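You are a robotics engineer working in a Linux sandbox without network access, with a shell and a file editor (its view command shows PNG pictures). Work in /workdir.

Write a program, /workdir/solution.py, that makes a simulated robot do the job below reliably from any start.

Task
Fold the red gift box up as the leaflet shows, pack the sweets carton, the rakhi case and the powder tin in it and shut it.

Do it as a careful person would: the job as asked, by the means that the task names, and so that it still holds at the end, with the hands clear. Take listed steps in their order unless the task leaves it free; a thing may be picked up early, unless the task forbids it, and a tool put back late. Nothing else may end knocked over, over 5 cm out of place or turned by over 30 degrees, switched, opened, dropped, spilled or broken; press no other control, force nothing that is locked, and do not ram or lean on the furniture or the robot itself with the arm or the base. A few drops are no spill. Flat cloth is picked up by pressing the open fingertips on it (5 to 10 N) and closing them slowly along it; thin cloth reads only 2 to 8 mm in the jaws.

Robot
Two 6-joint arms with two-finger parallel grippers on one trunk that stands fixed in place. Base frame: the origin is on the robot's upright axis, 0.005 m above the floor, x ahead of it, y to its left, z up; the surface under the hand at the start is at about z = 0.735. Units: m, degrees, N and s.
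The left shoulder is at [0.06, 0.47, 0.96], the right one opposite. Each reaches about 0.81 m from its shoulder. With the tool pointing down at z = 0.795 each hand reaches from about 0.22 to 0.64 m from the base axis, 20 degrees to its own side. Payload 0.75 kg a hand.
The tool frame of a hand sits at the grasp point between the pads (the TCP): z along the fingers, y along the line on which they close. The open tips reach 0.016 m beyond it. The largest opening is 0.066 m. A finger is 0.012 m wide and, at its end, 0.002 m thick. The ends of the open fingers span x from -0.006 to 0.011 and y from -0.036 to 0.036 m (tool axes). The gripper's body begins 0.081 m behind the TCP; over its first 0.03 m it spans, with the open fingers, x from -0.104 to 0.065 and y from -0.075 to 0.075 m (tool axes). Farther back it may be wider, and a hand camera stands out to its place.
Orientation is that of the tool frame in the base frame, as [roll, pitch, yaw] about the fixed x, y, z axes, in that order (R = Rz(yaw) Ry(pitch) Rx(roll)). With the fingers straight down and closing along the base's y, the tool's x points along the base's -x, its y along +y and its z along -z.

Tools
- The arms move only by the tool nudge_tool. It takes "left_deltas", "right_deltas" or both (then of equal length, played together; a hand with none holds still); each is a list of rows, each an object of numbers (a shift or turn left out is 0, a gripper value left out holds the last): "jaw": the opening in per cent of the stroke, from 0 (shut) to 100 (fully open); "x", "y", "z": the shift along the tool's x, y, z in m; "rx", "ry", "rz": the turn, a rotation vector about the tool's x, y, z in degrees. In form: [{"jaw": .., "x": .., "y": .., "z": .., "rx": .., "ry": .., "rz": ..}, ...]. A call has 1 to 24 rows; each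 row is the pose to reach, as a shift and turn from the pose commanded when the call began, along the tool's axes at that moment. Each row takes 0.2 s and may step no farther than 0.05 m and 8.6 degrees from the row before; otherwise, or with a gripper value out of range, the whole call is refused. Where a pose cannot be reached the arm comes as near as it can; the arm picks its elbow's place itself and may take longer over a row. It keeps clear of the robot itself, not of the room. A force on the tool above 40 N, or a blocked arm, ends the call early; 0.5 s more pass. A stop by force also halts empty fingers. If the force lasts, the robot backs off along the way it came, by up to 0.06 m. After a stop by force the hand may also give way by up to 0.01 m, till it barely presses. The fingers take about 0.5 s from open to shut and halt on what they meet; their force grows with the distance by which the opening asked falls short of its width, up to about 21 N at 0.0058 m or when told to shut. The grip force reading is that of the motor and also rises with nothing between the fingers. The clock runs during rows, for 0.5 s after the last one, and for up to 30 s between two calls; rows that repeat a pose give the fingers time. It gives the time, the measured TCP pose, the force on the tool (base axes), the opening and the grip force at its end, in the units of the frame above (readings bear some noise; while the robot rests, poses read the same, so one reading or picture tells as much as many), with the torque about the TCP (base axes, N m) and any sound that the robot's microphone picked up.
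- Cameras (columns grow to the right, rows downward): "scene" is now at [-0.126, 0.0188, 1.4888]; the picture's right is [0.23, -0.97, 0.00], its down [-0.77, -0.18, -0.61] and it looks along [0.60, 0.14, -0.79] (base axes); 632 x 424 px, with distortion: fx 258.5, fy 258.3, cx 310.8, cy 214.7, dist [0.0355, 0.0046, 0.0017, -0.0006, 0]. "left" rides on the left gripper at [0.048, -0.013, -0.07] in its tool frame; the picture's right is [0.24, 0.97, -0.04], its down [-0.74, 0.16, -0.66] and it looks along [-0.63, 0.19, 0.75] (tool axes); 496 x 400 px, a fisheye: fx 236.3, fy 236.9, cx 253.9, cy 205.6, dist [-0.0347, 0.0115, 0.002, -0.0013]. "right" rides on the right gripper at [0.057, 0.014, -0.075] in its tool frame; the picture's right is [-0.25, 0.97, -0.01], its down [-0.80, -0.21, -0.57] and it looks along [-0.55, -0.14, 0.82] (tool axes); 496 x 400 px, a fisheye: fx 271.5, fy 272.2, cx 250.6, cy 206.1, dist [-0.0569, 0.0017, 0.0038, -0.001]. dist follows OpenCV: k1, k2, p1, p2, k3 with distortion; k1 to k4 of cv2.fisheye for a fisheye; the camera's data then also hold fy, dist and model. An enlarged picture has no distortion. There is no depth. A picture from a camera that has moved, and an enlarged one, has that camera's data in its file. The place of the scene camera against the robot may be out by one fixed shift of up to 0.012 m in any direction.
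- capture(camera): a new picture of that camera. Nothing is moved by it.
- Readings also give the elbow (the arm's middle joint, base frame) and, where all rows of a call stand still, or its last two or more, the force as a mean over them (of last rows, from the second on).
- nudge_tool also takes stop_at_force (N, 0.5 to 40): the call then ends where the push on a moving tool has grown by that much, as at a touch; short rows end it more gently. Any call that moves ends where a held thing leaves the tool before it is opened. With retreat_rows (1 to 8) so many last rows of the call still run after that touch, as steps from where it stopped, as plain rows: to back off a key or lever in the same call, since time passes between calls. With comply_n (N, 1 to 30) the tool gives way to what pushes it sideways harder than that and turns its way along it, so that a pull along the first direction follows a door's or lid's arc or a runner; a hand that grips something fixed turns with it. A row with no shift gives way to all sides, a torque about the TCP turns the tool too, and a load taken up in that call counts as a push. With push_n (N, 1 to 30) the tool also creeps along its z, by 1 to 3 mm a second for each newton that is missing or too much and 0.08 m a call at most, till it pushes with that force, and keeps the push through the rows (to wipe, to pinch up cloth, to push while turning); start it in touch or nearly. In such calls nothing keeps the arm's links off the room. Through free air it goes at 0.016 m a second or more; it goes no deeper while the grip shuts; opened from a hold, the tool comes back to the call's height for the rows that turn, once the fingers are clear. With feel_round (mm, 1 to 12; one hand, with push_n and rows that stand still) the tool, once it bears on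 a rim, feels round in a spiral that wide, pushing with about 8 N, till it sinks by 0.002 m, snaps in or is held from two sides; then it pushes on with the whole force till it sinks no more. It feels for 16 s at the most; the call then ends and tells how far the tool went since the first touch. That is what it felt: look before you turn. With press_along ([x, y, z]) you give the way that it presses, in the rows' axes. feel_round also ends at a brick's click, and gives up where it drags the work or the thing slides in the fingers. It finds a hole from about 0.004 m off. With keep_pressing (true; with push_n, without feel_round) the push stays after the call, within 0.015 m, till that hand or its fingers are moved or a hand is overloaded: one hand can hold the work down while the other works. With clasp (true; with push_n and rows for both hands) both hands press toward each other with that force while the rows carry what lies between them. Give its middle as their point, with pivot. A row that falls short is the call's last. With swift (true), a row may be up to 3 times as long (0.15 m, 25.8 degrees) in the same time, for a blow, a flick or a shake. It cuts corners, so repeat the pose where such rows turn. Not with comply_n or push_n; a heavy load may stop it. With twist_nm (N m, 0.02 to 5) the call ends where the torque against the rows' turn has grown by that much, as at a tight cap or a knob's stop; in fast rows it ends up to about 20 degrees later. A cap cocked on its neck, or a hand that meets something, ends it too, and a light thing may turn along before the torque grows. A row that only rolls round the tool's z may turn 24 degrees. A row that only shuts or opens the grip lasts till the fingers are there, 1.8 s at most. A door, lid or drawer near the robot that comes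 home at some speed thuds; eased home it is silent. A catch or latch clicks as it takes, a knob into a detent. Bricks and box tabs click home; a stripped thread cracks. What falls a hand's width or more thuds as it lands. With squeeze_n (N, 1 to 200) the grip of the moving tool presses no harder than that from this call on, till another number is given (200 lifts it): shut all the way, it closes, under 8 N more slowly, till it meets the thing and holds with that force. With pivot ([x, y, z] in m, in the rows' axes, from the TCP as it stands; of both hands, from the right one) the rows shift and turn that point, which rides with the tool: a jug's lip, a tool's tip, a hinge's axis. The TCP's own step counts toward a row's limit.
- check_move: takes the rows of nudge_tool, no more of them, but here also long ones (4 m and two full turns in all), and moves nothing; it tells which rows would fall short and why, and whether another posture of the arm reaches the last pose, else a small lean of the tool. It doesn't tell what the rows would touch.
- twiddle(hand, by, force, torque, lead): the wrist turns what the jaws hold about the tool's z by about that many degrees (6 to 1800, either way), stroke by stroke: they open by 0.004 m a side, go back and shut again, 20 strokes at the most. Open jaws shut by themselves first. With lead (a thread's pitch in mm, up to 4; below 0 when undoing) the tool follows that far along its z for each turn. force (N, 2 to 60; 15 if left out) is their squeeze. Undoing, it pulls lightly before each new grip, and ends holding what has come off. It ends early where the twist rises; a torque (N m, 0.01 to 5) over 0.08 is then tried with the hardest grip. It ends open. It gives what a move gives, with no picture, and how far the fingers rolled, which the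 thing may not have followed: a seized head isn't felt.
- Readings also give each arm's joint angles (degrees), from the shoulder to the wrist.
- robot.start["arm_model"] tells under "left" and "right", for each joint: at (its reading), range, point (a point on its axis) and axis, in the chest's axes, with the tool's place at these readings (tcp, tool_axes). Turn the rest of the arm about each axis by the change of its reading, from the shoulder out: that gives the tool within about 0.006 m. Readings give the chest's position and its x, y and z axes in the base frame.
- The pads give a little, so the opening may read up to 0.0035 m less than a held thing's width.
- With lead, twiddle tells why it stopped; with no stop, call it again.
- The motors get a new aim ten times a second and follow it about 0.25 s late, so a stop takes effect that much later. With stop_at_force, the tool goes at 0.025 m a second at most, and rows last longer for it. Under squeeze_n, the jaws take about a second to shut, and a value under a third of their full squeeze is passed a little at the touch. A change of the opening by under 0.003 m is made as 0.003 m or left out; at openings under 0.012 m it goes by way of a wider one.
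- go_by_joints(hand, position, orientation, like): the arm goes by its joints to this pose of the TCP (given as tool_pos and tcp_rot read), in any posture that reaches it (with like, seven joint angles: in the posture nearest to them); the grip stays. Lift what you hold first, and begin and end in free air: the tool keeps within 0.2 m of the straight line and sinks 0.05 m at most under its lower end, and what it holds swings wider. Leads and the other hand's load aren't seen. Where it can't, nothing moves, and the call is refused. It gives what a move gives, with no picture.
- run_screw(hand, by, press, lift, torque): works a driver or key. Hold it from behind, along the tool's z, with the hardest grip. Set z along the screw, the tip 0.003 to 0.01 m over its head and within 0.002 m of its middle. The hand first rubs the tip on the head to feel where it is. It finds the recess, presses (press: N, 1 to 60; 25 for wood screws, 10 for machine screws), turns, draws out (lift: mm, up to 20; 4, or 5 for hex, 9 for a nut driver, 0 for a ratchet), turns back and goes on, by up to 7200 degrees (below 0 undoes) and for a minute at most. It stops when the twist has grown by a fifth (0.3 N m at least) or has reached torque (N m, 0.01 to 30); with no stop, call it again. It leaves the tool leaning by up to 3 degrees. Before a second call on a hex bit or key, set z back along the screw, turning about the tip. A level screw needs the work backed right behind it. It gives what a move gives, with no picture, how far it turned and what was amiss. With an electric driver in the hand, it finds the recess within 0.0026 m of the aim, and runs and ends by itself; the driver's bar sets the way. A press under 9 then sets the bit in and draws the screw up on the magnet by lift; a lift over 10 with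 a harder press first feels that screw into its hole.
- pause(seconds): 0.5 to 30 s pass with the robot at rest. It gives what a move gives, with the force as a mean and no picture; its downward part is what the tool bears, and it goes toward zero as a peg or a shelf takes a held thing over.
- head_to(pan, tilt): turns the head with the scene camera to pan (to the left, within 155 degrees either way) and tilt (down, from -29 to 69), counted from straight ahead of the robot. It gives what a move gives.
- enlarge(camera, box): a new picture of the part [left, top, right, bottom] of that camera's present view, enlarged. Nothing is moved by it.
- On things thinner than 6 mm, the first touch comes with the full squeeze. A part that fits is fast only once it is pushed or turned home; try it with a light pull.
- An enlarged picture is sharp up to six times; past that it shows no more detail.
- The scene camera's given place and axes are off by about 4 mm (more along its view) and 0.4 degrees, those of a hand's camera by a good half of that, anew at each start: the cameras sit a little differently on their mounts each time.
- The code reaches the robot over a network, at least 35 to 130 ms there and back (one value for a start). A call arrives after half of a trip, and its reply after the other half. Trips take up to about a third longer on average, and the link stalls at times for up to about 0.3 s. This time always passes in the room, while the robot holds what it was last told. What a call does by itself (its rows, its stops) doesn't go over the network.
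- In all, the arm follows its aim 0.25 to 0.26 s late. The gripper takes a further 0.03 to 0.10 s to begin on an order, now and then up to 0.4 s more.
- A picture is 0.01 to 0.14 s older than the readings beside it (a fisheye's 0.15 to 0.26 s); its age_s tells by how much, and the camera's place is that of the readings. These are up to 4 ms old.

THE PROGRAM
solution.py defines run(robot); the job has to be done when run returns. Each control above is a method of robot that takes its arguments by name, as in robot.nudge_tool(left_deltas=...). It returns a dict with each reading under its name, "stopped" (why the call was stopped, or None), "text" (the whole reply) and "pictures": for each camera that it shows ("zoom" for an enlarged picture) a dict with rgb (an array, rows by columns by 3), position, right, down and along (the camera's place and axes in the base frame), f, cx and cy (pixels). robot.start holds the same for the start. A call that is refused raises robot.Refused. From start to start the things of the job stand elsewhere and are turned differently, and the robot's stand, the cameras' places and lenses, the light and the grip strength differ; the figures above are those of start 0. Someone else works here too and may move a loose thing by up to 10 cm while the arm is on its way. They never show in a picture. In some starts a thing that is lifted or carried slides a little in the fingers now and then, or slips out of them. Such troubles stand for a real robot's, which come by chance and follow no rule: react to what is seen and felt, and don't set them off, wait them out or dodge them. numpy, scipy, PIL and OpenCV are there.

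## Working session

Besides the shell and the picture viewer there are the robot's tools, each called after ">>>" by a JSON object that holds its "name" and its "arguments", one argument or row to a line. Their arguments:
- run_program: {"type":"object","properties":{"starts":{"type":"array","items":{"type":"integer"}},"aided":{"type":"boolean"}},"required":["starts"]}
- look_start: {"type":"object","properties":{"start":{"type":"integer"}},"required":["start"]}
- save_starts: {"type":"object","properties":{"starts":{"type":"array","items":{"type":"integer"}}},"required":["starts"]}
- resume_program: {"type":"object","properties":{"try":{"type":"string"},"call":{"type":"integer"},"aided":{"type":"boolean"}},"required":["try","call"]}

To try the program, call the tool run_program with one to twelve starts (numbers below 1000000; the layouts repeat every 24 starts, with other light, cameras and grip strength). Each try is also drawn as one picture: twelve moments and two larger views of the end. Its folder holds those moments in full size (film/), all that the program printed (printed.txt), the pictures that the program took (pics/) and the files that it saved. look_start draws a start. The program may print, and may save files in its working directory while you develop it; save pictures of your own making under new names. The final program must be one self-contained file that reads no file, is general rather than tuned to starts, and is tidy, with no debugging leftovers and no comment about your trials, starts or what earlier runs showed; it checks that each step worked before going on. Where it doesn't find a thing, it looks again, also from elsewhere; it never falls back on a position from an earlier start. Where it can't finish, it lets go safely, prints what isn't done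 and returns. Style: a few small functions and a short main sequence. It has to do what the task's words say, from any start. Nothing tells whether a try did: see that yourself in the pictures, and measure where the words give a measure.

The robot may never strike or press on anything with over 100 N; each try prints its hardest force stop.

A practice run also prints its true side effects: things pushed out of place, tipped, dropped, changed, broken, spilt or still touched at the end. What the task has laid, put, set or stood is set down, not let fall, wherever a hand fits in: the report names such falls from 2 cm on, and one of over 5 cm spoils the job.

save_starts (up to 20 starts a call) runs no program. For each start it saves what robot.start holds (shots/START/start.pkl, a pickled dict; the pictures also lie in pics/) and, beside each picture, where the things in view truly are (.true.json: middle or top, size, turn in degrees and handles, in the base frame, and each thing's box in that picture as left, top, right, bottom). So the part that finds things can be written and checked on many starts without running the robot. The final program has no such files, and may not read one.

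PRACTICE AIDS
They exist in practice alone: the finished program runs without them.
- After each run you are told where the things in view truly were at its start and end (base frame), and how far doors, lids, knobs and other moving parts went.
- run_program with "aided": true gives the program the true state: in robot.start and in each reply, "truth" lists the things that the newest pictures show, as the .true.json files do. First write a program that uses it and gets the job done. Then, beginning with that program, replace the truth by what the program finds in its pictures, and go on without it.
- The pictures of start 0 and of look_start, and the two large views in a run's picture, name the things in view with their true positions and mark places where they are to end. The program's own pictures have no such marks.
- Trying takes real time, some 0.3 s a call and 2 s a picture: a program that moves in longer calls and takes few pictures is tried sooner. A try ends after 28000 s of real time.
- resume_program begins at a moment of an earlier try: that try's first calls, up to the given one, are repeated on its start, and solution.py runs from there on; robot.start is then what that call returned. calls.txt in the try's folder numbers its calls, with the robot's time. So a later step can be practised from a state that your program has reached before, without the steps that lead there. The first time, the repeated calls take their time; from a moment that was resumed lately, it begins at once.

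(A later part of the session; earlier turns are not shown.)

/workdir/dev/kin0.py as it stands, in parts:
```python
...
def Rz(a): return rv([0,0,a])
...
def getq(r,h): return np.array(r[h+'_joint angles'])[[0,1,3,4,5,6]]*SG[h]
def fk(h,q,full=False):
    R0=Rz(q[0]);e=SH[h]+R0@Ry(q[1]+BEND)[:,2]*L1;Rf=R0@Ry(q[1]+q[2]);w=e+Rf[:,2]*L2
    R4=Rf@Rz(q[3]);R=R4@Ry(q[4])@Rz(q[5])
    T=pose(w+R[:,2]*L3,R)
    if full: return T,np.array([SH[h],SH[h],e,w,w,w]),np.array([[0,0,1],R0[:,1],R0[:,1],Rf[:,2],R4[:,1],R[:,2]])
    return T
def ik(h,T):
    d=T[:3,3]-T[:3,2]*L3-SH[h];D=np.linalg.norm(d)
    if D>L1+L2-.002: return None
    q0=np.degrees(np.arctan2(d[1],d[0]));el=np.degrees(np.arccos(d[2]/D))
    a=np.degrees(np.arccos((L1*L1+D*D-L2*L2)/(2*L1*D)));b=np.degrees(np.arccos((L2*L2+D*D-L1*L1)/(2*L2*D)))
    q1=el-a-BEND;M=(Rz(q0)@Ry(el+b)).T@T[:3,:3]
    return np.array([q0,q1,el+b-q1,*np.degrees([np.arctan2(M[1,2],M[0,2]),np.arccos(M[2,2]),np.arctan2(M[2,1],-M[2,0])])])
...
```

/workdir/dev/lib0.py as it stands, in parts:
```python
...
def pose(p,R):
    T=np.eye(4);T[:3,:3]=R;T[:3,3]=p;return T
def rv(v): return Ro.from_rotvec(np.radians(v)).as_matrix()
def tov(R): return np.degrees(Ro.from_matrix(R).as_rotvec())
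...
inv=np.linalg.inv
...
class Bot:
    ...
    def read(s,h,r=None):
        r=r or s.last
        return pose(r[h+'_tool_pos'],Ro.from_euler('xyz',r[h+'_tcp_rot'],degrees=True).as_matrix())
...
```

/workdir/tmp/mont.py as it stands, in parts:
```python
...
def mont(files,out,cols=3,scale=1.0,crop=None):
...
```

>>> {"name": "run_program", "arguments": {
  "starts": [0,2,4],
  "aided": true
}}

```text
start 0: the program ran to its end; ended at 166 s after 103 calls; force stops 0; side effects: none; picture: runs/004_start0/film.png
truly, at the start (base frame, m): red gift box middle [0.392, -0.141, 0.736], turned -170.0 degrees; sweets carton middle [0.325, 0.17, 0.755], turned 86.0 degrees; red gift box inside top [0.392, -0.143, 0.737], turned -170.0 degrees; rakhi case middle [0.399, 0.114, 0.754], turned 105.0 degrees; powder tin middle [0.504, 0.105, 0.755], turned 9.0 degrees; small project board middle [0.41, 0.135, 0.741], turned 84.0 degrees; red gift box back wall middle [0.41, -0.241, 0.736], turned to 0.0 degrees (shut 90.0, open 0.0); red gift box inner wall middle [0.364, 0.013, 0.736], turned to -0.0 degrees (shut 90.0, open 0.0); red gift box lid middle [0.427, -0.336, 0.736], turned to -0.0 degrees (shut 90.0, open 0.0); red gift box wall top middle [0.369, -0.014, 0.736], turned to -0.1 degrees (shut 90.0, open 0.0); red gift box left back ear middle [0.524, -0.219, 0.736], turned to 0.0 degrees (shut 90.0, open 0.0); red gift box right back ear middle [0.295, -0.26, 0.736], turned to 0.0 degrees (shut 90.0, open 0.0); red gift box front wall middle [0.374, -0.042, 0.736], turned to 0.0 degrees (shut 90.0, open 0.0); red gift box left side middle [0.507, -0.121, 0.736], turned to 0.1 degrees (shut 90.0, open 0.0); red gift box left lid wing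 middle [0.533, -0.321, 0.736], turned to 0.0 degrees (shut 90.0, open 0.0); red gift box right side middle [0.277, -0.162, 0.736], turned to -0.0 degrees (shut 90.0, open 0.0)
truly, at the end (base frame, m): red gift box middle [0.392, -0.141, 0.736], turned -170.0 degrees; sweets carton middle [0.325, 0.17, 0.755], turned 86.0 degrees; red gift box inside top [0.392, -0.143, 0.737], turned -170.0 degrees; rakhi case middle [0.399, 0.114, 0.754], turned 105.0 degrees; powder tin middle [0.504, 0.105, 0.755], turned 9.0 degrees; red gift box lid flap middle [0.443, -0.427, 0.736], turned to -0.0 degrees (shut 90.0, open 0.0); red gift box right lid wing middle [0.321, -0.358, 0.736], turned to -0.0 degrees (shut 90.0, open 0.0); small project board middle [0.41, 0.135, 0.741], turned 84.0 degrees; red gift box lid middle [0.426, -0.336, 0.736], turned to 0.0 degrees (shut 90.0, open 0.0); red gift box right back ear middle [0.294, -0.26, 0.736], turned to -0.0 degrees (shut 90.0, open 0.0); red gift box left lid wing middle [0.533, -0.321, 0.736], turned to 0.0 degrees (shut 90.0, open 0.0); red gift box back wall middle [0.409, -0.24, 0.736], turned to -0.0 degrees (shut 90.0, open 0.0); red gift box inner wall middle [0.364, 0.013, 0.736], turned to -0.0 degrees (shut 90.0, open 0.0)
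truly, parts that move: red gift box back wall turns from 90 (shut) to 0 (open) degrees: 0 at the start, 0 to 0 on the way, -0 at the end; red gift box inner wall turns from 90 (shut) to 0 (open) degrees: -0 at the start, -0 to -0 on the way, -0 at the end; red gift box lid turns from 90 (shut) to 0 (open) degrees: -0 at the start, -0 to -0 on the way, 0 at the end; red gift box wall top turns from 90 (shut) to 0 (open) degrees: -0.1 at the start, -0.1 to 0 on the way, 0 at the end; red gift box left back ear turns from 90 (shut) to 0 (open) degrees: 0 at the start, 0 to 0 on the way, 0 at the end; red gift box right back ear turns from 90 (shut) to 0 (open) degrees: 0 at the start, 0 to 0 on the way, -0 at the end; red gift box front wall turns from 90 (shut) to 0 (open) degrees: 0 at the start, 0 to 0 on the way, -0 at the end; red gift box left side turns from 90 (shut) to 0 (open) degrees: 0.1 at the start, 0.1 to 0.1 on the way, 0.1 at the end
8 [ -2.7   4.4 -16. ] [ 0.2  1.5 -0.2] [4.2, -9.5, -1.5] [-63.1  53.3  64.5  22.3  40.3 -14. ] [ 0.   1.4  0.  -0.2  0.2 -0.3] [-0.1 -0.3 -0.2] [ 0.  -0.1 -0.1]
left 19 [ -1.6   4.6 -10.8] [-0.1  1.4 -0. ] [-9.3, 19.5, 1.6] [-64.1  59.5  43.4  15.3  68.7  -6.2] [ 0.1  0.7  0.6  0.1  0.2 -0.2] [-0.1 -0.6  0. ] [ 0.  -0.  -0.1]
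left 20 [ -1.9   6.8 -14. ] [ 0.2  1.8 -0.2] [-10.2, 18.7, 2.5] [-65.5  60.2  41.    6.8  49.    5.5] [ 0.1  0.3  1.6  0.1  0.  -0.3] [ 0.1  0.4 -0.3] [-0.  -0.1 -0. ]
left 21 [ -3.9   6.5 -24.1] [-0.1  2.3  0.1] [8.7, -15.6, -5.8] [-60.2  48.4  67.3  -0.   49.8  -2.7] [-0.   2.1  0.5 -0.1 -0.2  0.3] [-0.3  0.4 -0.3] [-0.  -0.1 -0.1]
left 22 [ -1.1   5.1 -10.8] [-1.1  0.5  0.1] [-9.0, 18.9, 2.0] [-62.9  59.5  47.3   1.6  63.9 -58.2] [ 0.   0.7  0.6  0.2 -0.1  0.2] [-0.2  0.3  0.2] [-0.  -0.  -0.1]
left 23 [ -4.1   6.1 -24.8] [-0.1  2.5  0.2] [8.9, -19.0, -5.9] [-63.6  53.   61.1  17.4  50.2 -13.2] [-0.1  2.4 -0.1 -0.   0.3 -0.4] [-0.   0.2 -0.3] [ 0.  -0.1 -0. ]

start 2: the program ran to its end; ended at 173 s after 105 calls; force stops 0; side effects: none; picture: runs/004_start2/film.png
truly, at the start (base frame, m): red gift box middle [0.39, -0.144, 0.749], turned 159.0 degrees; sweets carton middle [0.426, 0.279, 0.768], turned 176.0 degrees; red gift box inside top [0.39, -0.146, 0.75], turned 159.0 degrees; rakhi case middle [0.433, 0.182, 0.766], turned 115.0 degrees; powder tin middle [0.46, 0.099, 0.766], turned 164.0 degrees; red gift box right side middle [0.281, -0.103, 0.749], turned to -0.0 degrees (shut 90.0, open 0.0); small project board middle [0.445, 0.197, 0.753], turned 24.0 degrees; red gift box right front ear middle [0.317, -0.008, 0.749], turned to -0.0 degrees (shut 90.0, open 0.0); red gift box front wall middle [0.426, -0.05, 0.749], turned to -0.0 degrees (shut 90.0, open 0.0); red gift box wall top middle [0.436, -0.024, 0.749], turned to -0.0 degrees (shut 90.0, open 0.0); red gift box inner wall middle [0.446, 0.002, 0.749], turned to -0.0 degrees (shut 90.0, open 0.0); red gift box right back ear middle [0.246, -0.196, 0.749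], turned to 0.0 degrees (shut 90.0, open 0.0); red gift box back wall middle [0.354, -0.238, 0.749], turned to -0.0 degrees (shut 90.0, open 0.0); red gift box left side middle [0.5, -0.186, 0.749], turned to -0.0 degrees (shut 90.0, open 0.0); red gift box left front ear middle [0.536, -0.091, 0.749], turned to -0.0 degrees (shut 90.0, open 0.0); red gift box left back ear middle [0.464, -0.279, 0.749], turned to 0.0 degrees (shut 90.0, open 0.0)
truly, at the end (base frame, m): red gift box middle [0.39, -0.144, 0.749], turned 159.0 degrees; sweets carton middle [0.426, 0.279, 0.768], turned 176.0 degrees; red gift box inside top [0.39, -0.146, 0.75], turned 159.0 degrees; rakhi case middle [0.433, 0.182, 0.766], turned 115.0 degrees; powder tin middle [0.46, 0.099, 0.766], turned 164.0 degrees; red gift box lid flap middle [0.287, -0.416, 0.749], turned to 0.0 degrees (shut 90.0, open 0.0); small project board middle [0.445, 0.197, 0.753], turned 24.0 degrees; red gift box left lid wing middle [0.419, -0.371, 0.749], turned to 0.0 degrees (shut 90.0, open 0.0); red gift box lid middle [0.32, -0.329, 0.749], turned to 0.0 degrees (shut 90.0, open 0.0); red gift box right lid wing middle [0.218, -0.294, 0.749], turned to 0.0 degrees (shut 90.0, open 0.0); red gift box back wall middle [0.354, -0.238, 0.749], turned to -0.0 degrees (shut 90.0, open 0.0); red gift box left back ear middle [0.464, -0.279, 0.749], turned to 0.0 degrees (shut 90.0, open 0.0); red gift box right back ear middle [0.246, -0.196, 0.749], turned to 0.0 degrees (shut 90.0, open 0.0); red gift box right front ear middle [0.317, -0.008, 0.749], turned to -0.0 degrees (shut 90.0, open 0.0); red gift box inner wall middle [0.446, 0.002, 0.749], turned to -0.0 degrees (shut 90.0, open 0.0)
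truly, parts that move: red gift box right side turns from 90 (shut) to 0 (open) degrees: -0 at the start, -0 to -0 on the way, -0 at the end; red gift box right front ear turns from 90 (shut) to 0 (open) degrees: -0 at the start, -0 to -0 on the way, -0 at the end; red gift box front wall turns from 90 (shut) to 0 (open) degrees: -0 at the start, -0 to -0 on the way, -0 at the end; red gift box wall top turns from 90 (shut) to 0 (open) degrees: -0 at the start, -0 to -0 on the way, -0 at the end; red gift box inner wall turns from 90 (shut) to 0 (open) degrees: -0 at the start, -0 to -0 on the way, -0 at the end; red gift box right back ear turns from 90 (shut) to 0 (open) degrees: 0 at the start, 0 to 0 on the way, 0 at the end; red gift box back wall turns from 90 (shut) to 0 (open) degrees: -0 at the start, -0 to -0 on the way, -0 at the end; red gift box left side turns from 90 (shut) to 0 (open) degrees: -0 at the start, -0 to -0 on the way, -0 at the end
 0. ]
left 18 [ -2.1   7.2 -29.6] [ 2.  -1.8  0.5] [10.3, -22.8, -6.0] [-64.1  62.5  45.6  37.3  51.  104.4] [ 0.2  2.6 -0.3 -0.5  0.5 -0.1] [-0.4  0.1  0.3] [ 0. -0. -0.]
left 19 [ -1.4   6.7 -30.3] [1.8 2.  0.9] [9.8, -25.4, -4.0] [-68.7  62.6  38.8  19.9  52.7  28.4] [ 0.1  2.3  0.3 -0.3  0.   0.5] [0.2 0.4 0.1] [-0.  0. -0.]
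left 20 [ -1.7   5.4 -12.4] [ 1.1  0.6 -0.3] [-10.8, 16.6, 3.4] [-58.2  62.   46.  -38.3  43.1 114.3] [-0.  -0.   1.8  0.4 -0.9  0.3] [-0.2 -0.7  0.4] [ 0.1 -0.1 -0.1]
left 21 [ -3.    5.6 -22.3] [1.8 0.5 1. ] [2.4, -6.3, -3.3] [-68.8  53.6  61.5  34.9  43.4  43.5] [-0.1  1.8  0.4 -0.  -0.2  0.1] [ 0.3 -0.   0. ] [ 0.  -0.  -0.1]
left 22 [ -1.9   2.7 -13.8] [0.  1.4 0.3] [4.5, -10.3, 1.5] [-65.6  59.1  36.3  -1.9  67.2   8.5] [-0.1  1.   0.3  0.3  0.1  0.2] [-0.2 -0.5  0.3] [ 0.1 -0.  -0. ]
left 23 [ -1.6   4.6 -12.7] [-1.4 -0.5  0. ] [-3.7, 6.2, 3.5] [ -61.5   65.3   41.2   27.3   36.6 -136.4] [ 0.1  0.5  0.8 -0.5  0.   0.3] [-0.4 -0.3  0.2] [ 0.1 -0.1 -0.1]

start 4: the program ran to its end; ended at 176 s after 105 calls; force stops 0; side effects: none; picture: runs/004_start4/film.png
truly, at the start (base frame, m): red gift box middle [0.362, -0.17, 0.747], turned -176.0 degrees; sweets carton middle [0.493, 0.121, 0.764], turned -141.0 degrees; red gift box inside top [0.362, -0.172, 0.748], turned -176.0 degrees; rakhi case middle [0.394, 0.128, 0.764], turned 72.0 degrees; powder tin middle [0.327, 0.168, 0.764], turned 132.0 degrees; small project board middle [0.399, 0.146, 0.75], turned -105.0 degrees; red gift box right side middle [0.245, -0.178, 0.747], turned to -0.0 degrees (shut 90.0, open 0.0); red gift box front wall middle [0.356, -0.07, 0.747], turned to -0.0 degrees (shut 90.0, open 0.0); red gift box right front ear middle [0.239, -0.077, 0.747], turned to -0.0 degrees (shut 90.0, open 0.0); red gift box wall top middle [0.354, -0.042, 0.747], turned to -0.0 degrees (shut 90.0, open 0.0); red gift box inner wall middle [0.352, -0.014, 0.747], turned to -0.0 degrees (shut 90.0, open 0.0); red gift box back wall middle [0.368, -0.271, 0.747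], turned to -0.0 degrees (shut 90.0, open 0.0); red gift box right back ear middle [0.252, -0.278, 0.747], turned to 0.0 degrees (shut 90.0, open 0.0); red gift box left side middle [0.479, -0.163, 0.747], turned to -0.0 degrees (shut 90.0, open 0.0); red gift box left front ear middle [0.472, -0.062, 0.747], turned to -0.0 degrees (shut 90.0, open 0.0); red gift box left back ear middle [0.485, -0.263, 0.747], turned to 0.0 degrees (shut 90.0, open 0.0)
truly, at the end (base frame, m): red gift box middle [0.338, -0.177, 0.747], turned -171.0 degrees; sweets carton middle [0.493, 0.121, 0.764], turned -141.0 degrees; red gift box inside top [0.338, -0.178, 0.748], turned -171.0 degrees; rakhi case middle [0.394, 0.128, 0.764], turned 72.0 degrees; powder tin middle [0.327, 0.168, 0.764], turned 132.0 degrees; red gift box lid flap middle [0.382, -0.465, 0.747], turned to 0.0 degrees (shut 90.0, open 0.0); red gift box right lid wing middle [0.262, -0.393, 0.747], turned to 0.0 degrees (shut 90.0, open 0.0); red gift box lid middle [0.368, -0.373, 0.747], turned to 0.0 degrees (shut 90.0, open 0.0); small project board middle [0.399, 0.146, 0.75], turned -105.0 degrees; red gift box left lid wing middle [0.475, -0.36, 0.747], turned to 0.0 degrees (shut 90.0, open 0.0); red gift box right back ear middle [0.238, -0.294, 0.747], turned to 0.0 degrees (shut 90.0, open 0.0); red gift box back wall middle [0.353, -0.277, 0.747], turned to -0.0 degrees (shut 90.0, open 0.0); red gift box left back ear middle [0.469, -0.258, 0.747], turned to 0.0 degrees (shut 90.0, open 0.0); red gift box right side middle [0.222, -0.195, 0.747], turned to 0.0 degrees (shut 90.0, open 0.0); red gift box inner wall middle [0.314, -0.022, 0.747], turned to 0.1 degrees (shut 90.0, open 0.0)
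truly, parts that move: red gift box right side turns from 90 (shut) to 0 (open) degrees: -0 at the start, -0 to -0 on the way, 0 at the end; red gift box front wall turns from 90 (shut) to 0 (open) degrees: -0 at the start, -0 to -0 on the way, -0 at the end; red gift box right front ear turns from 90 (shut) to 0 (open) degrees: -0 at the start, -0 to -0 on the way, 0 at the end; red gift box wall top turns from 90 (shut) to 0 (open) degrees: -0 at the start, -0 to -0 on the way, -0 at the end; red gift box inner wall turns from 90 (shut) to 0 (open) degrees: -0 at the start, -0 to 0.1 on the way, 0.1 at the end; red gift box back wall turns from 90 (shut) to 0 (open) degrees: -0 at the start, -0 to -0 on the way, -0 at the end; red gift box right back ear turns from 90 (shut) to 0 (open) degrees: 0 at the start, 0 to 0 on the way, 0 at the end; red gift box left side turns from 90 (shut) to 0 (open) degrees: -0 at the start, -0 to -0 on the way, 0 at the end
-2.4   4.1 -25.1] [-1.9 -1.3  0.2] [6.4, -12.5, -6.3] [ -61.9   48.9   61.8    0.1   46.1 -118.1] [-0.1  2.3 -0.1  0.2 -0.  -0. ] [-0.7  0.   0.5] [-0.  -0.1 -0.1]
left 19 [ -3.    6.3 -11.4] [-1.1  1.  -0. ] [-5.7, 14.3, 4.2] [-66.7  58.8  51.5  23.3  47.6 -73.9] [ 0.   0.1  1.4 -0.3 -0.2 -0.2] [0.  0.4 0.5] [-0.  -0.  -0.1]
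left 20 [ -3.6   5.7 -18.7] [-2.1  0.5 -0.2] [-1.3, 1.7, -1.1] [-61.5  58.7  49.7 -11.1  57.2 -66.6] [-0.1  1.7 -0.   0.3  0.5 -0.1] [ 0.3  0.  -0.1] [-0.   0.  -0.1]
left 21 [ -2.6   4.4 -11.1] [ 0.8  1.1 -0.5] [-10.5, 15.5, 1.9] [-56.7  55.8  51.4 -27.2  48.8  58.7] [ 0.   0.4  0.9  0.3  0.  -0.3] [-0.7 -0.4 -0. ] [ 0.1 -0.1  0.1]
left 22 [ -0.5   4.3 -14. ] [-0.   1.5 -0.1] [-12.2, 17.8, 1.8] [-57.4  63.9  34.3  -5.   46.4   5.7] [0.2 0.8 0.4 0.  0.2 0.1] [ 0.3 -0.3  0.3] [ 0.1  0.  -0. ]
left 23 [ -1.2   6.4 -26.1] [-2.  -1.3  0.3] [7.7, -16.1, -5.3] [ -64.6   46.8   73.2    0.1   27.2 -124.1] [ 0.2  2.2  0.2 -0.4 -0.2  0.8] [-0.1  0.7  0.3] [-0.1 -0.1  0. ]
```

```bash
cd /workdir; cat > dev/vis0.py <<'E'
def campose(pic): 
    R=np.array([pic['right'],pic['down'],pic['along']]).T;u,_,vt=np.linalg.svd(R);return pose(pic['position'],u@vt)
def apply(T,P): return np.asarray(P)@T[:3,:3].T+T[:3,3]
def project(pic,C):
    x,y,z=C[...,0],C[...,1],C[...,2];m=pic.get('model');k=pic.get('dist')
    if m=='fisheye':
        r=np.hypot(x,y)+1e-12;t=np.arctan2(r,z);s=t*(1+k[0]*t**2+k[1]*t**4+k[2]*t**6+k[3]*t**8)/r;a,b=x*s,y*s
    else:
        z=np.maximum(z,1e-3);a,b=x/z,y/z
        if m:
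            r=a*a+b*b;s=1+k[0]*r+k[1]*r*r+k[4]*r**3
            a,b=a*s+2*k[2]*a*b+k[3]*(r+2*a*a),b*s+k[2]*(r+2*b*b)+2*k[3]*a*b
    return np.stack([pic['f']*a+pic['cx'],pic.get('fy',pic['f'])*b+pic['cy']],-1)
HALF=[(0,182.5),(33,182.5),(35,184),(67,184),(69,182.5),(86.5,182.5),(89,131.4),(89,126.5),(92,126.5),(92.5,131),(131.5,131),(142,112),(142,72.3),(143.2,72.2),(143.2,-72.2),(142,-72.3),(142,-109),(132.5,-128),(92.5,-128),(87.3,-130),(105,-141),(120,-158),(132.5,-181),(132.5,-247),(87.3,-264),(87.3,-269),(83.5,-269),(72,-312),(0,-312)]
OUT=np.array(HALF+[(-x,y) for x,y in HALF[-2:0:-1]])/1000
def outline(step=.003):
    P=[];N=[];I=[]
    for i,(a,b) in enumerate(zip(OUT,np.roll(OUT,-1,0))):
        L=np.linalg.norm(b-a)
        if L<.012: continue
        d=(b-a)/L
        for t in np.arange(.003,L-.002,step): P.append([*(a+d*t),.002]);N.append([-d[1],d[0],0]);I.append(i)
    return np.array(P),np.array(N),np.array(I)
def samp(im,uv): 
    return cv2.remap(im,uv[...,0].astype('f4'),uv[...,1].astype('f4'),cv2.INTER_LINEAR,borderMode=cv2.BORDER_CONSTANT)
def fitflat(pic,T,radii=(30,20,10,5,3,3),dbg=None):
    # T: camera pose in box frame
    P,N,I=outline();im=cv2.GaussianBlur(pic['rgb'].astype('f4'),(0,0),.7)
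    for rad in radii:
        C=apply(inv(T),P);uv=project(pic,C);tn=project(pic,apply(inv(T),P+np.cross(N,[0,0,1])*1e-4))-uv;n=np.stack([tn[:,1],-tn[:,0]],1);n/=np.linalg.norm(n,axis=1)[:,None]
        n*=np.sign(((project(pic,apply(inv(T),P+N*1e-4))-uv)*n).sum(1))[:,None]
        s=np.arange(-rad-3,rad+3.01,.5);c=samp(im,uv[:,None]+n[:,None]*s[None,:,None])
        red=(c[...,0]-c[...,1])/(c[...,0]+c[...,1]+10);g=red[:,4:-8]-red[:,8:-4];br=np.minimum(c[:,:-12,0],c[:,12:,0])
        g=g*(br>70)*(red[:,:-12]>.2);k=g.argmax(1);ar=np.arange(len(k));ok=(g[ar,k]>.06)&(C[:,2]>.3*np.linalg.norm(C,axis=1))&(k>0)&(k<g.shape[1]-1)
        k=np.clip(k,1,g.shape[1]-2);off=s[6:-6][k]+.25*(g[ar,k-1]-g[ar,k+1])/np.minimum(g[ar,k-1]-2*g[ar,k]+g[ar,k+1],-1e-6)
        tgt=uv+n*off[:,None]
        if ok.sum()<20: return T,0,9,None
        from scipy.optimize import least_squares
        f=lambda x:((project(pic,apply(inv(T@pose(x[:3]/1000,rv(x[3:]))),P[ok]))-tgt[ok])*n[ok]).sum(1)
        sol=least_squares(lambda x:np.r_[f(x),x[:3]*.02*rad,x[3:]*.02],np.zeros(6),loss='cauchy',f_scale=max(.5,rad/5));x=sol.x
        T=T@pose(x[:3]/1000,rv(x[3:]))
    res=sol.fun[:-6];cov=inv(sol.jac.T@sol.jac)
    if dbg is not None:
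        o=pic['rgb'][...,::-1].copy()
        for p in project(pic,apply(inv(T),P)): cv2.circle(o,tuple(int(round(v)) for v in np.clip(p,-99,2000)),1,(255,0,0),-1)
        dbg.append(o)
    return T,ok.sum(),np.median(abs(res)),(cov,P[ok],N[ok],I[ok],tgt[ok])
E
cat > tmp/cal.py <<'E'
for f in('lib0','kin0','vis0'): exec(open('/workdir/dev/%s.py'%f).read())
import sys;sys.path.insert(0,'tmp');from mont import mont
def boxT(truth):
    th={t['name']:t for t in truth};b=th['red gift box'];c=np.array(b['centre'])
    pts=[t[k][:2] for n,t in th.items() if n[13:] in('lid','lid flap','inner wall','wall top','front wall','back wall') for k in('centre','pivot')]
    pts=np.array(pts+[c[:2]]);Y=np.linalg.svd(pts-pts.mean(0))[2][0];Y*=np.sign(Y[1]);a=np.degrees(np.arctan2(-Y[0],Y[1]))
    return pose(c-[0,0,.001],Rz(a))
if __name__=='__main__':
  out=[]
  for st in(0,2,4):
    L=pickle.load(open('runs/004_start%d/log.pkl'%st,'rb'));B=boxT(L[0]['truth']);dbg=[]
    for r in L[2:]:
        h=r['cam'];pic=r['pictures'][h]
        try: B2=boxT(r['truth'])
        except: continue
        if np.linalg.norm(B2[:3,3]-B[:3,3])>.002: B=B2
        Tr=pose(r[h+'_tool_pos'],Ro.from_euler('xyz',r[h+'_tcp_rot'],degrees=True).as_matrix());M=inv(Tr)@campose(pic)
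        T,n,e,x=fitflat(pic,inv(B)@campose(pic),dbg=dbg)
        if n==0: continue
        Tt=B@T@inv(M)
        out.append(dict(st=st,h=h,q=ik(h,Tr),qc=ik(h,r['cmd'][h]),Tr=Tr,Tt=Tt,M=M,n=n,e=e,x=x,B=B,pic={k:v for k,v in pic.items() if k!='rgb'},F=r[h+'_force']))
        if st==2 and len(out)%2: print(st,h,n,round(e,2),np.sqrt(np.diag(x[0])[:3].sum()).round(1),((Tt-Tr)[:3,3]*1000).round(1),tov(Tt[:3,:3]@Tr[:3,:3].T).round(1),getq(r,h).round(0))
    if st==2: mont(dbg[1::4][:12],'tmp/m.png',4,.9)
  pickle.dump(out,open('tmp/cal.pkl','wb'))
E
python3 tmp/cal.py
```

```text
Traceback (most recent call last):
  File "/workdir/tmp/cal.py", line 17, in <module>
    Tr=pose(r[h+'_tool_pos'],Ro.from_euler('xyz',r[h+'_tcp_rot'],degrees=True).as_matrix());M=inv(Tr)@campose(pic)
            ~^^^^^^^^^^^^^^^
KeyError: 'right_tool_pos'
```

View /workdir/tmp/m.png

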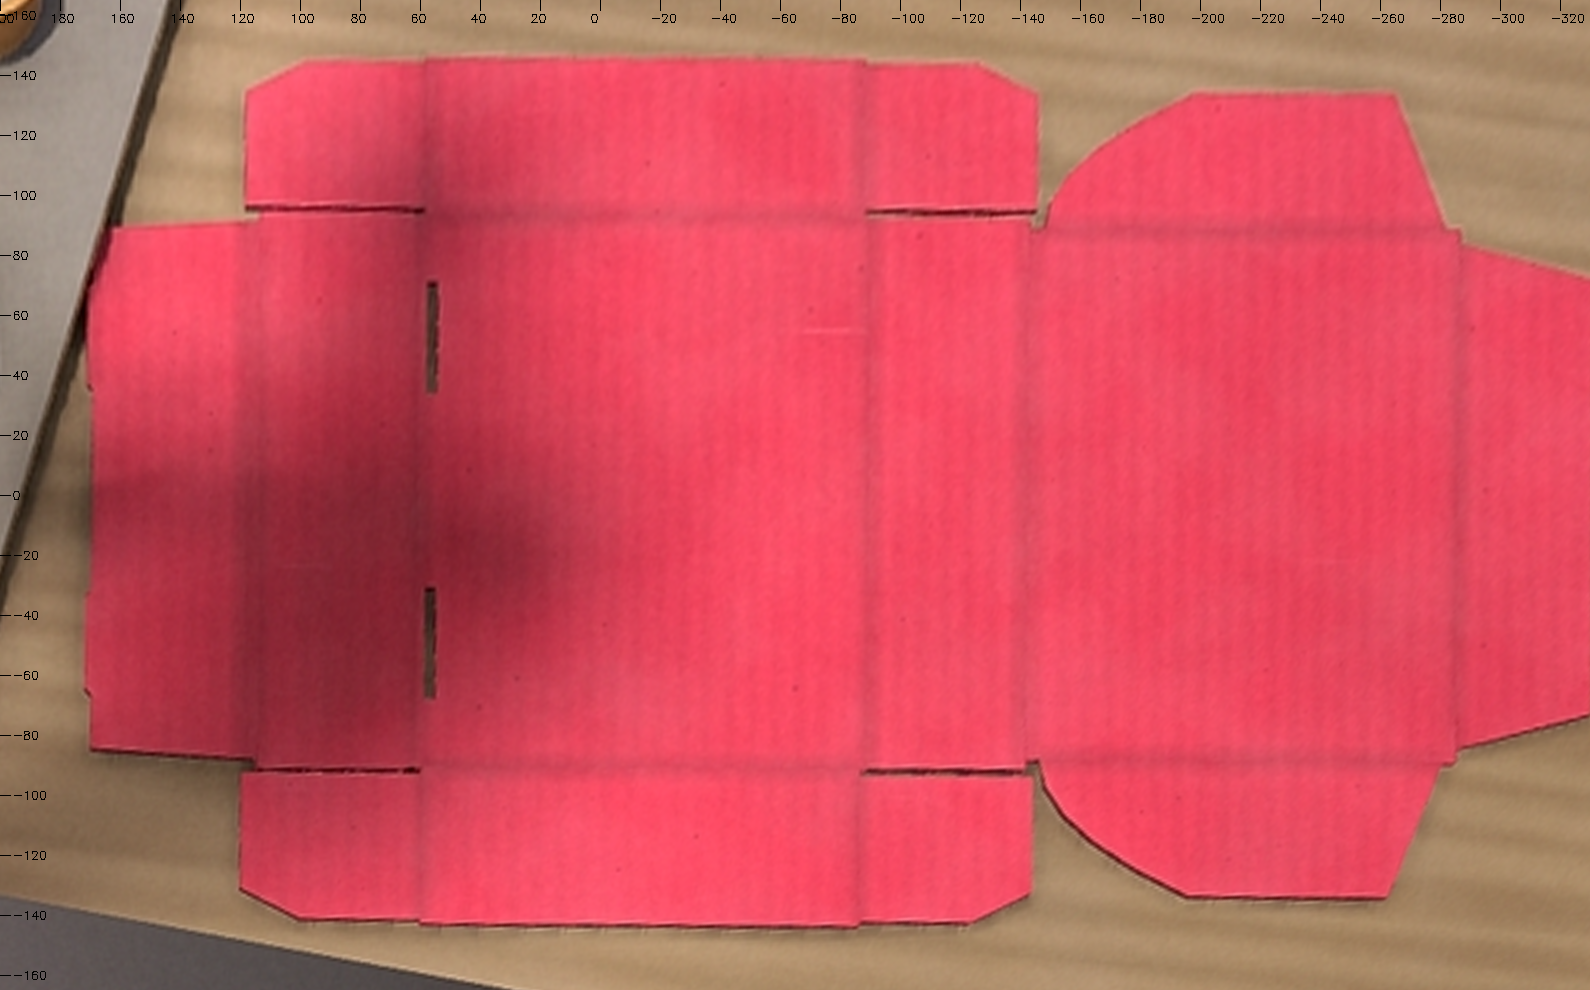

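```bash
cd /workdir; rm tmp/m.png; python3 - <<'E'
s=open('tmp/cal.py').read()
s=s.replace("Tr=pose(r[h+'_tool_pos'],Ro.from_euler('xyz',r[h+'_tcp_rot'],degrees=True).as_matrix());M=inv(Tr)@campose(pic)","s=L[0];M=inv(pose(s[h+'_tool_pos'],Ro.from_euler('xyz',s[h+'_tcp_rot'],degrees=True).as_matrix()))@campose(s['pictures'][h]);Tr=campose(pic)@inv(M)").replace(",F=r[h+'_force']","").replace("getq(r,h)","ik(h,Tr)")
open('tmp/cal.py','w').write(s)
E
python3 tmp/cal.py
```

```text
2 right 216 0.21 1.4 [ 2.2 -5.9  1.6] [-0.7  0.4 -3.9] [ 48.  20. 111.  -1.  48. -19.]
2 right 154 0.16 1.7 [ 0.  -8.3 -0.1] [ 0.5  1.6 -3.5] [ 35.  24. 107.   7.  35.  -6.]
2 right 194 0.14 1.3 [ 5.4 -4.7  2.9] [ 0.4 -1.  -3.8] [ 57.  29. 107. -33.  51. -52.]
2 right 187 0.14 1.3 [0.5 2.3 1.5] [-0.3  0.8 -4. ] [ 40.  18. 116.  -5.  42. 161.]
2 right 90 0.1 14.5 [-0.4 -3.7  0.9] [-1.   1.2 -4.1] [37. 29. 99.  6. 51. 37.]
2 right 117 0.15 3.4 [  1.  -11.9  -3. ] [-1.3  0.3 -4.2] [45. 38. 86.  1. 57. 60.]
2 right 164 0.13 2.1 [-3.1 -0.3  2.4] [ 1.5  2.5 -1.8] [ 44.  22. 122. 104.  24.   3.]
2 right 113 0.1 4.6 [  4.3 -10.    0.5] [ 0.5  1.2 -3. ] [ 44.  41.  78.   1.  58. -22.]
2 right 100 0.1 3.0 [  5.3 -11.    1. ] [ 1.3  0.4 -3. ] [ 53.  28. 108. -42.  32.  31.]
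2 right 233 0.22 1.0 [-3.2 -2.6  1.8] [-0.8  1.  -3.7] [ 48.  42.  74.   5.  62. 102.]
2 right 76 0.19 11.3 [15.6 -6.8  5.5] [ 2.   5.3 -5.6] [ 48.  27. 115. -71.  45.  61.]
2 right 121 0.21 3.1 [-0.1 -2.5  0.1] [-1.2  0.2 -4.4] [44. 42. 74. -1. 63. 42.]
2 left 238 0.17 1.2 [ 1.4 -1.8  0.7] [ 0.5 -1.6 -2.5] [-61.  49.  69.   3.  28.  32.]
2 left 288 0.15 1.2 [ 1.4 -1.7  1.3] [-1.3 -2.3 -2.8] [-47.  54.  60. -36.  49. 124.]
2 left 237 0.14 1.0 [ 2.   0.1 -0.6] [-1.1 -1.7 -3.3] [-60.  53.  57. -21.  47. -28.]
2 left 254 0.19 1.1 [-0.3 -2.8 -0.1] [-1.4 -0.8 -3.8] [-56.  64.  31. -15.  74.  39.]
2 left 272 0.16 1.1 [-0.9 -2.   0.7] [-1.3  0.3 -4.3] [-62.  66.  27.  -6.  83.  30.]
2 left 299 0.15 1.0 [ 0.3  0.4 -1.4] [ 0.6 -0.9 -3.6] [-58.  55.  51.   9.  48. 105.]
2 left 167 0.15 3.1 [-1.8 -2.  -1.2] [-1.3 -0.7 -3.6] [-58.  55.  56. -17.  58. 147.]
2 left 271 0.15 1.5 [ 3.3 -0.2  2. ] [-1.2 -2.9 -2.2] [-50.  64.  41. -42.  49.  61.]
2 left 131 0.14 1.7 [ 1.4  2.  -0.6] [-0.6 -1.4 -3.6] [ -63.   57.   49.   -8.   48. -122.]
2 left 331 0.17 0.6 [ 1.   0.9 -2.7] [ 2.1  0.1 -3.2] [-64.  63.  46.  37.  51. 104.]
2 left 165 0.11 2.8 [1.4 1.3 1. ] [-1.4 -2.9 -2.3] [-58.  62.  46. -39.  43. 114.]
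2 left 199 0.15 1.2 [ 0.1 -2.3 -1.4] [-0.4 -0.6 -4.1] [-66.  59.  37.  -2.  67.   8.]
```

View /workdir/tmp/m.png

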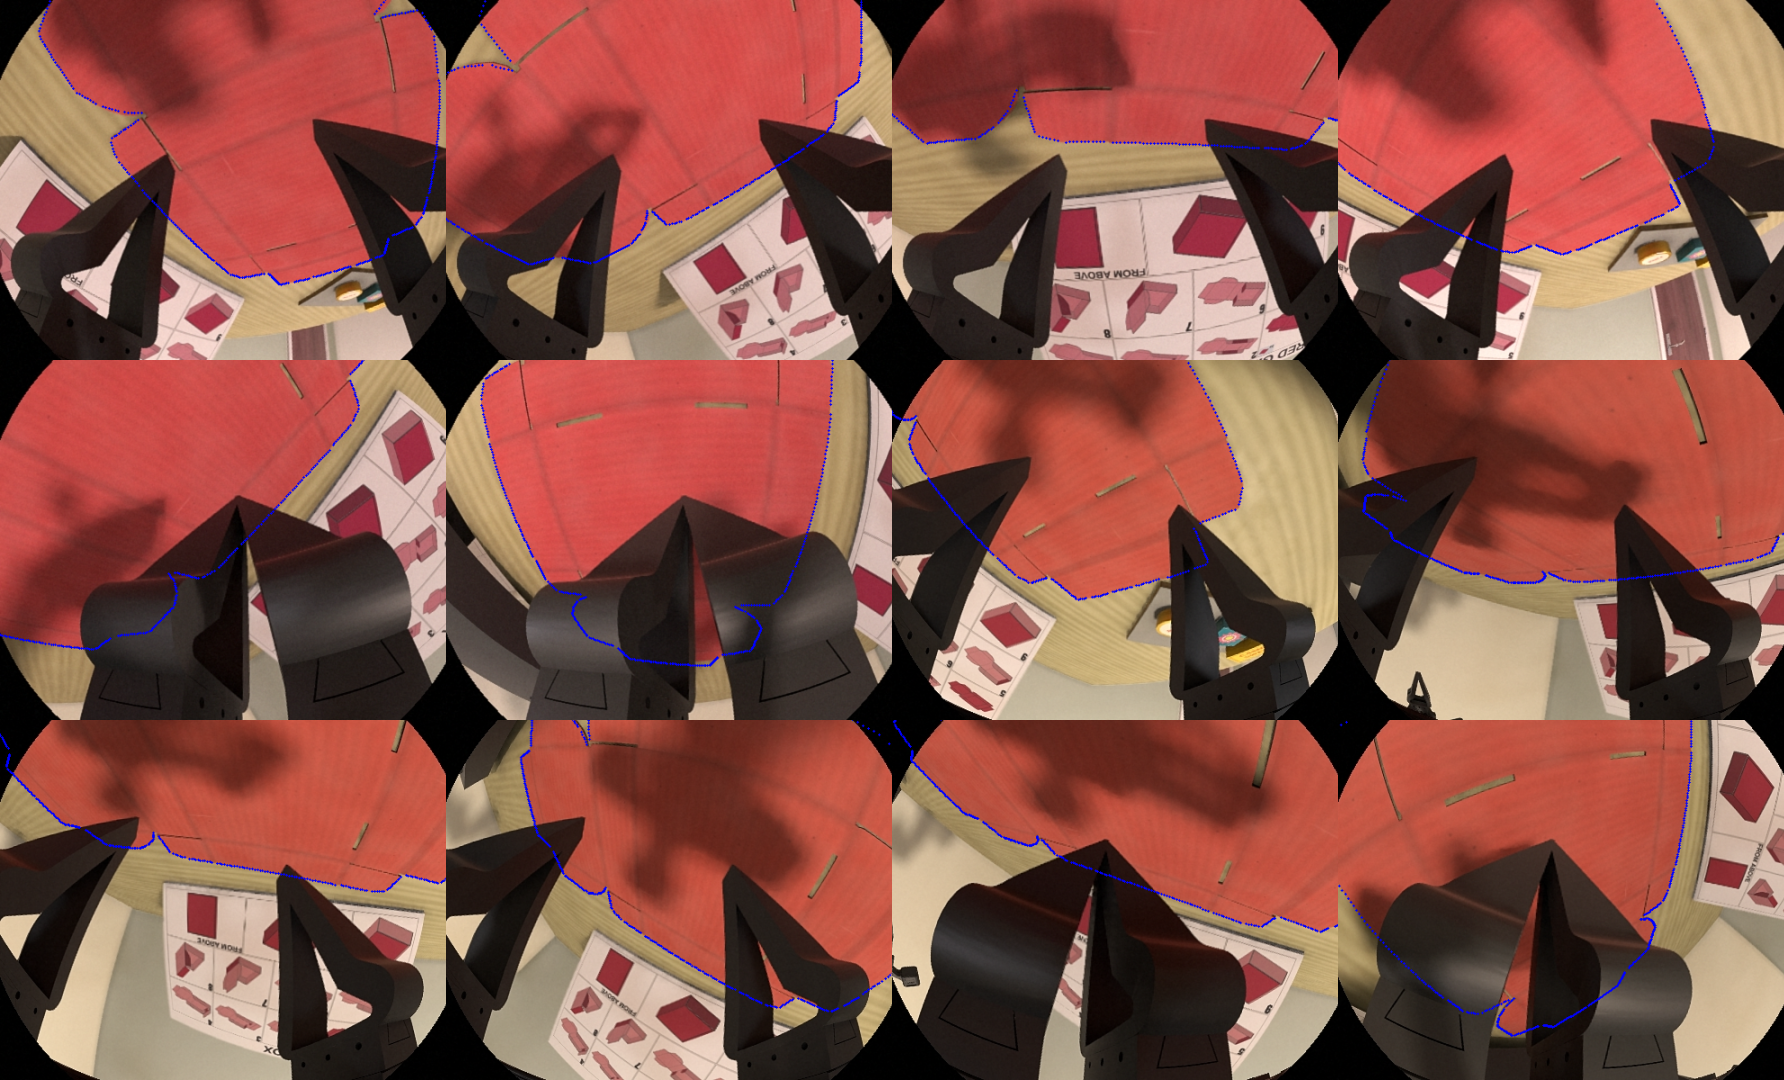

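```bash
cd /workdir; cat > tmp/cal2.py <<'E'
for f in('lib0','kin0','vis0'): exec(open('/workdir/dev/%s.py'%f).read())
from scipy.optimize import least_squares
np.set_printoptions(precision=2)
D=pickle.load(open('tmp/cal.pkl','rb'))
def levers(h,q):
    T,P,A=fk(h,q,True);g=np.array([0,0,-1.])
    vs=[(P[2]-P[1],2),(P[3]-P[2],3),(T[:3,2]*.1,6),(T[:3,0]*.1,6)]
    return np.array([[np.cross(v,g)@A[j]*(j<m) for v,m in vs] for j in range(6)])
def tau(h,q): return levers(h,q)@np.array([2.4,1.4,.9,-.05])*9.8
if __name__=='__main__':
 for st in(0,2,4):
  for h in('right','left'):
    d=[x for x in D if x['st']==st and x['h']==h]
    for i,x in enumerate(d): x['dir']=np.sign(x['q']-d[i-1]['q']);x['tau']=tau(h,x['q'])
    d=[x for x in d if x['e']<.35 and x['n']>70]
    W=[np.linalg.cholesky(inv(x['x'][0]*.5+np.diag([.1]*3+[.003]*3))).T for x in d]
    for name in('off','off+grav','off+grav+sgn','off+grav+dir'):
        def model(p,x):
            dq=p[:6]+('grav' in name)*p[12:18]*x['tau']+('sgn' in name)*p[18:24]*np.sign(x['tau'])+('dir' in name)*p[18:24]*x['dir']
            return fk(h,x['q']+dq)@x['M']@pose(p[6:9]/1000,rv(p[9:12]))
        def f(p):
            r=[]
            for x,w in zip(d,W):
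                E=inv(x['Tt']@x['M'])@model(p,x);r+=list(w@np.r_[E[:3,3]*1000,tov(E[:3,:3])])
            return np.r_[r,p[:6]/4,p[6:9]/2,p[9:12]/.3,p[12:]]
        s=least_squares(f,np.zeros(24),loss='soft_l1');p=s.x
        e=np.array([((model(p,x)@inv(x['M']))-x['Tt'])[:3,3]*1000 for x in d if np.sqrt(np.diag(x['x'][0])[:3].sum())<2.2])
        print(st,h,name,len(d),'cost %.0f'%s.cost,'rms',np.sqrt((e**2).mean(0)),'off',p[:6],'mount',p[6:12],*([p[12:18],p[18:]] if name!='off' else []))
 print('tracking')
 for j in range(6):
  for st in (0,2,4):
    X=[];y=[]
    for h in('right','left'):
        d=[x for x in D if x['st']==st and x['h']==h]
        for a,x in zip(d,d[1:]):
            if abs(x['qc'][j]-a['qc'][j])>3: X.append([np.sign(x['qc'][j]-a['qc'][j]),*levers(h,x['q'])[j]]);y.append(x['q'][j]-x['qc'][j])
    X=np.array(X);X[abs(X)<1e-9]=0;c=np.linalg.lstsq(X,y,rcond=None)[0];print(j,st,len(y),c,np.std(X@c-y).round(3))
E
python3 tmp/cal2.py
```

```text
0 right off 24 cost 201 rms [1.08 1.75 0.81] off [-0.1   0.29 -0.73 -0.31  1.34  1.62] mount [-0.04 -0.38 -1.37 -0.02  0.16  0.12]
0 right off+grav 24 cost 195 rms [1.02 1.78 0.71] off [-0.09  0.93 -1.01 -0.36  1.33  1.7 ] mount [ 0.01 -0.14 -1.8  -0.05  0.16  0.12] [-0.   -0.07  0.06 -0.23  0.12 -0.7 ] [0. 0. 0. 0. 0. 0.]
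0 right off+grav+sgn 24 cost 193 rms [1.03 1.76 0.72] off [-0.09  0.91 -0.97 -0.36  1.33  1.67] mount [ 0.09 -0.07 -1.84 -0.04  0.15  0.11] [ 0.   -0.07  0.07 -0.35  0.11 -0.25] [ 0.    0.06 -0.06  0.01 -0.   -0.08]
0 right off+grav+dir 24 cost 172 rms [0.97 1.75 0.65] off [-0.13  0.64 -1.15 -0.24  1.3   1.58] mount [ 0.05 -0.19 -1.63 -0.02  0.12  0.09] [-0.   -0.03  0.11 -0.5   0.44 -0.25] [-0.04 -0.03  0.03 -0.1   0.11 -0.13]
0 left off 24 cost 149 rms [0.99 0.93 0.69] off [ 0.22  0.58 -0.93  0.22  1.43 -0.7 ] mount [ 2.5   0.27 -1.1  -0.17  0.27  0.14]
0 left off+grav 24 cost 147 rms [0.98 0.9  0.68] off [ 0.22  1.03 -1.14  0.21  1.43 -0.69] mount [ 2.56  0.31 -1.32 -0.18  0.27  0.14] [ 0.   -0.04  0.03 -0.05  0.08 -0.5 ] [0. 0. 0. 0. 0. 0.]
0 left off+grav+sgn 24 cost 147 rms [1.02 0.88 0.67] off [ 0.21  0.97 -1.01  0.22  1.44 -0.71] mount [ 2.62  0.43 -1.54 -0.19  0.27  0.13] [-0.   -0.03 -0.   -0.12 -0.03 -0.53] [ 0.    0.06 -0.06  0.01  0.06  0.01]
0 left off+grav+dir 24 cost 139 rms [1.01 0.87 0.7 ] off [ 0.23  1.01 -1.29  0.16  1.45 -0.64] mount [ 2.64  0.61 -1.7  -0.2   0.28  0.14] [ 0.   -0.03  0.05 -0.29  0.07  0.07] [ 0.01  0.01  0.04 -0.03  0.03 -0.1 ]
2 right off 23 cost 165 rms [1.13 1.76 0.49] off [-0.34  0.33 -0.57  0.02  1.13  3.45] mount [-3.41 -0.59 -2.48 -0.05 -0.09 -0.  ]
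2 right off+grav 23 cost 163 rms [1.11 1.77 0.45] off [-0.34  0.6  -0.74  0.03  1.11  3.46] mount [-3.37 -0.41 -2.68 -0.04 -0.09 -0.01] [ 0.   -0.03  0.05 -0.15 -0.18 -0.73] [0. 0. 0. 0. 0. 0.]
2 right off+grav+sgn 23 cost 161 rms [1.13 1.77 0.44] off [-0.34  0.59 -0.71  0.03  1.08  3.46] mount [-3.44 -0.33 -2.75 -0.04 -0.09 -0.  ] [-0.   -0.03  0.05 -0.05 -0.44 -0.48] [-0.    0.04 -0.04 -0.03  0.06 -0.03]
2 right off+grav+dir 23 cost 160 rms [1.1  1.76 0.48] off [-0.34  0.45 -0.57  0.05  1.13  3.44] mount [-3.49 -0.5  -2.49 -0.04 -0.08  0.  ] [-0.   -0.01 -0.   -0.17 -0.11 -1.02] [ 0.02 -0.06 -0.05  0.01 -0.    0.01]
2 left off 23 cost 101 rms [0.85 0.92 0.64] off [ 0.36 -0.4   0.63 -1.23 -0.55  4.83] mount [ 0.33 -1.09  2.35 -0.03 -0.01  0.01]
2 left off+grav 23 cost 95 rms [0.87 0.89 0.59] off [ 0.36  0.32 -0.84 -1.25 -0.5   4.86] mount [ 0.42 -1.41  2.71 -0.04 -0.01  0.  ] [ 0.   -0.08  0.38  0.17 -0.29 -2.59] [0. 0. 0. 0. 0. 0.]
2 left off+grav+sgn 23 cost 94 rms [0.87 0.88 0.59] off [ 0.36  0.28 -0.76 -1.25 -0.46  4.85] mount [ 0.43 -1.35  2.64 -0.04 -0.02 -0.  ] [ 0.   -0.07  0.37  0.22 -0.32 -1.17] [ 0.    0.02 -0.05 -0.02 -0.03 -0.04]
2 left off+grav+dir 23 cost 91 rms [0.85 1.   0.58] off [ 0.35 -0.05 -0.35 -1.22 -0.53  4.82] mount [ 0.43 -1.62  2.86 -0.06 -0.01  0.  ] [-0.   -0.04  0.26  0.11 -0.07 -2.88] [ 0.01 -0.01  0.01 -0.02  0.06  0.  ]
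4 right off 24 cost 175 rms [1.51 1.62 0.76] off [-1.12 -0.25  0.03  2.87  0.7  -1.18] mount [ 0.56 -2.57 -2.91  0.03  0.12  0.05]
4 right off+grav 24 cost 171 rms [1.54 1.58 0.74] off [-1.14 -0.02 -0.16  2.92  0.7  -1.24] mount [ 0.51 -2.51 -2.87  0.02  0.14  0.06] [ 0.   -0.03  0.05 -0.21  0.3   0.07] [0. 0. 0. 0. 0. 0.]
4 right off+grav+sgn 24 cost 170 rms [1.55 1.59 0.74] off [-1.14  0.   -0.16  2.93  0.71 -1.24] mount [ 0.51 -2.43 -2.92  0.04  0.14  0.06] [ 0.   -0.03  0.05 -0.41  0.32  0.35] [ 0.    0.   -0.01  0.04 -0.01 -0.03]
4 right off+grav+dir 24 cost 159 rms [1.54 1.59 0.79] off [-1.13  0.08 -0.23  2.91  0.68 -1.22] mount [ 0.63 -2.37 -3.11  0.01  0.13  0.06] [-0.   -0.04  0.07 -0.37  0.1   0.26] [-0.04 -0.01 -0.03 -0.06 -0.08 -0.06]
4 left off 24 cost 179 rms [0.96 1.62 0.87] off [-0.25  0.37 -1.12  0.99  1.78 -1.72] mount [-2.17 -2.09 -0.09  0.    0.14  0.15]
4 left off+grav 24 cost 172 rms [0.9  1.59 0.85] off [-0.25 -0.3   0.55  1.    1.67 -1.69] mount [-2.26 -2.18 -0.18 -0.01  0.13  0.14] [-0.    0.06 -0.4   0.06  0.45 -3.13] [0. 0. 0. 0. 0. 0.]
4 left off+grav+sgn 24 cost 172 rms [0.89 1.58 0.84] off [-0.25 -0.29  0.53  1.    1.58 -1.69] mount [-2.28 -2.14 -0.23 -0.01  0.13  0.14] [-0.    0.07 -0.41 -0.04  0.45 -4.19] [-0.   -0.02  0.03  0.02  0.09  0.02]
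4 left off+grav+dir 24 cost 169 rms [0.84 1.54 0.81] off [-0.26 -0.41  0.1   1.02  1.7  -1.72] mount [-2.25 -2.13 -0.11 -0.    0.13  0.14] [-0.    0.07 -0.3   0.    0.37 -3.54] [ 0.01 -0.    0.03 -0.01 -0.02  0.03]
tracking
0 0 32 [-0.1  0.   0.   0.   0. ] 0.107
0 2 37 [-0.07  0.    0.    0.    0.  ] 0.103
0 4 31 [-0.09  0.    0.    0.    0.  ] 0.121
1 0 36 [-0.77  1.94  1.62  8.65 -0.46] 0.342
1 2 38 [-0.35 -4.22  7.37  8.58  0.43] 0.642
1 4 34 [-0.77  5.98 -1.28  1.1  -1.25] 0.404
2 0 42 [-0.34 -0.    2.75 -6.08  1.78] 0.451
2 2 42 [-0.12 -0.    2.53 -2.17  0.08] 0.502
2 4 37 [-0.26 -0.    2.28 -2.61  0.61] 0.511
3 0 42 [-0.05  0.    0.    4.12 -0.37] 0.182
3 2 39 [-0.12  0.    0.    6.54  0.27] 0.184
3 4 42 [-0.12  0.    0.    2.53 -1.52] 0.244
4 0 43 [-0.16  0.    0.   -1.21 -1.5 ] 0.319
4 2 33 [-0.04 -0.    0.   -0.65  0.53] 0.323
4 4 39 [-0.07  0.    0.    2.49 -0.3 ] 0.295
5 0 45 [-0.19  0.    0.    0.   -2.23] 0.247
5 2 43 [-0.19  0.    0.    0.   -2.45] 0.245
5 4 46 [-0.19  0.    0.    0.    3.45] 0.28
```

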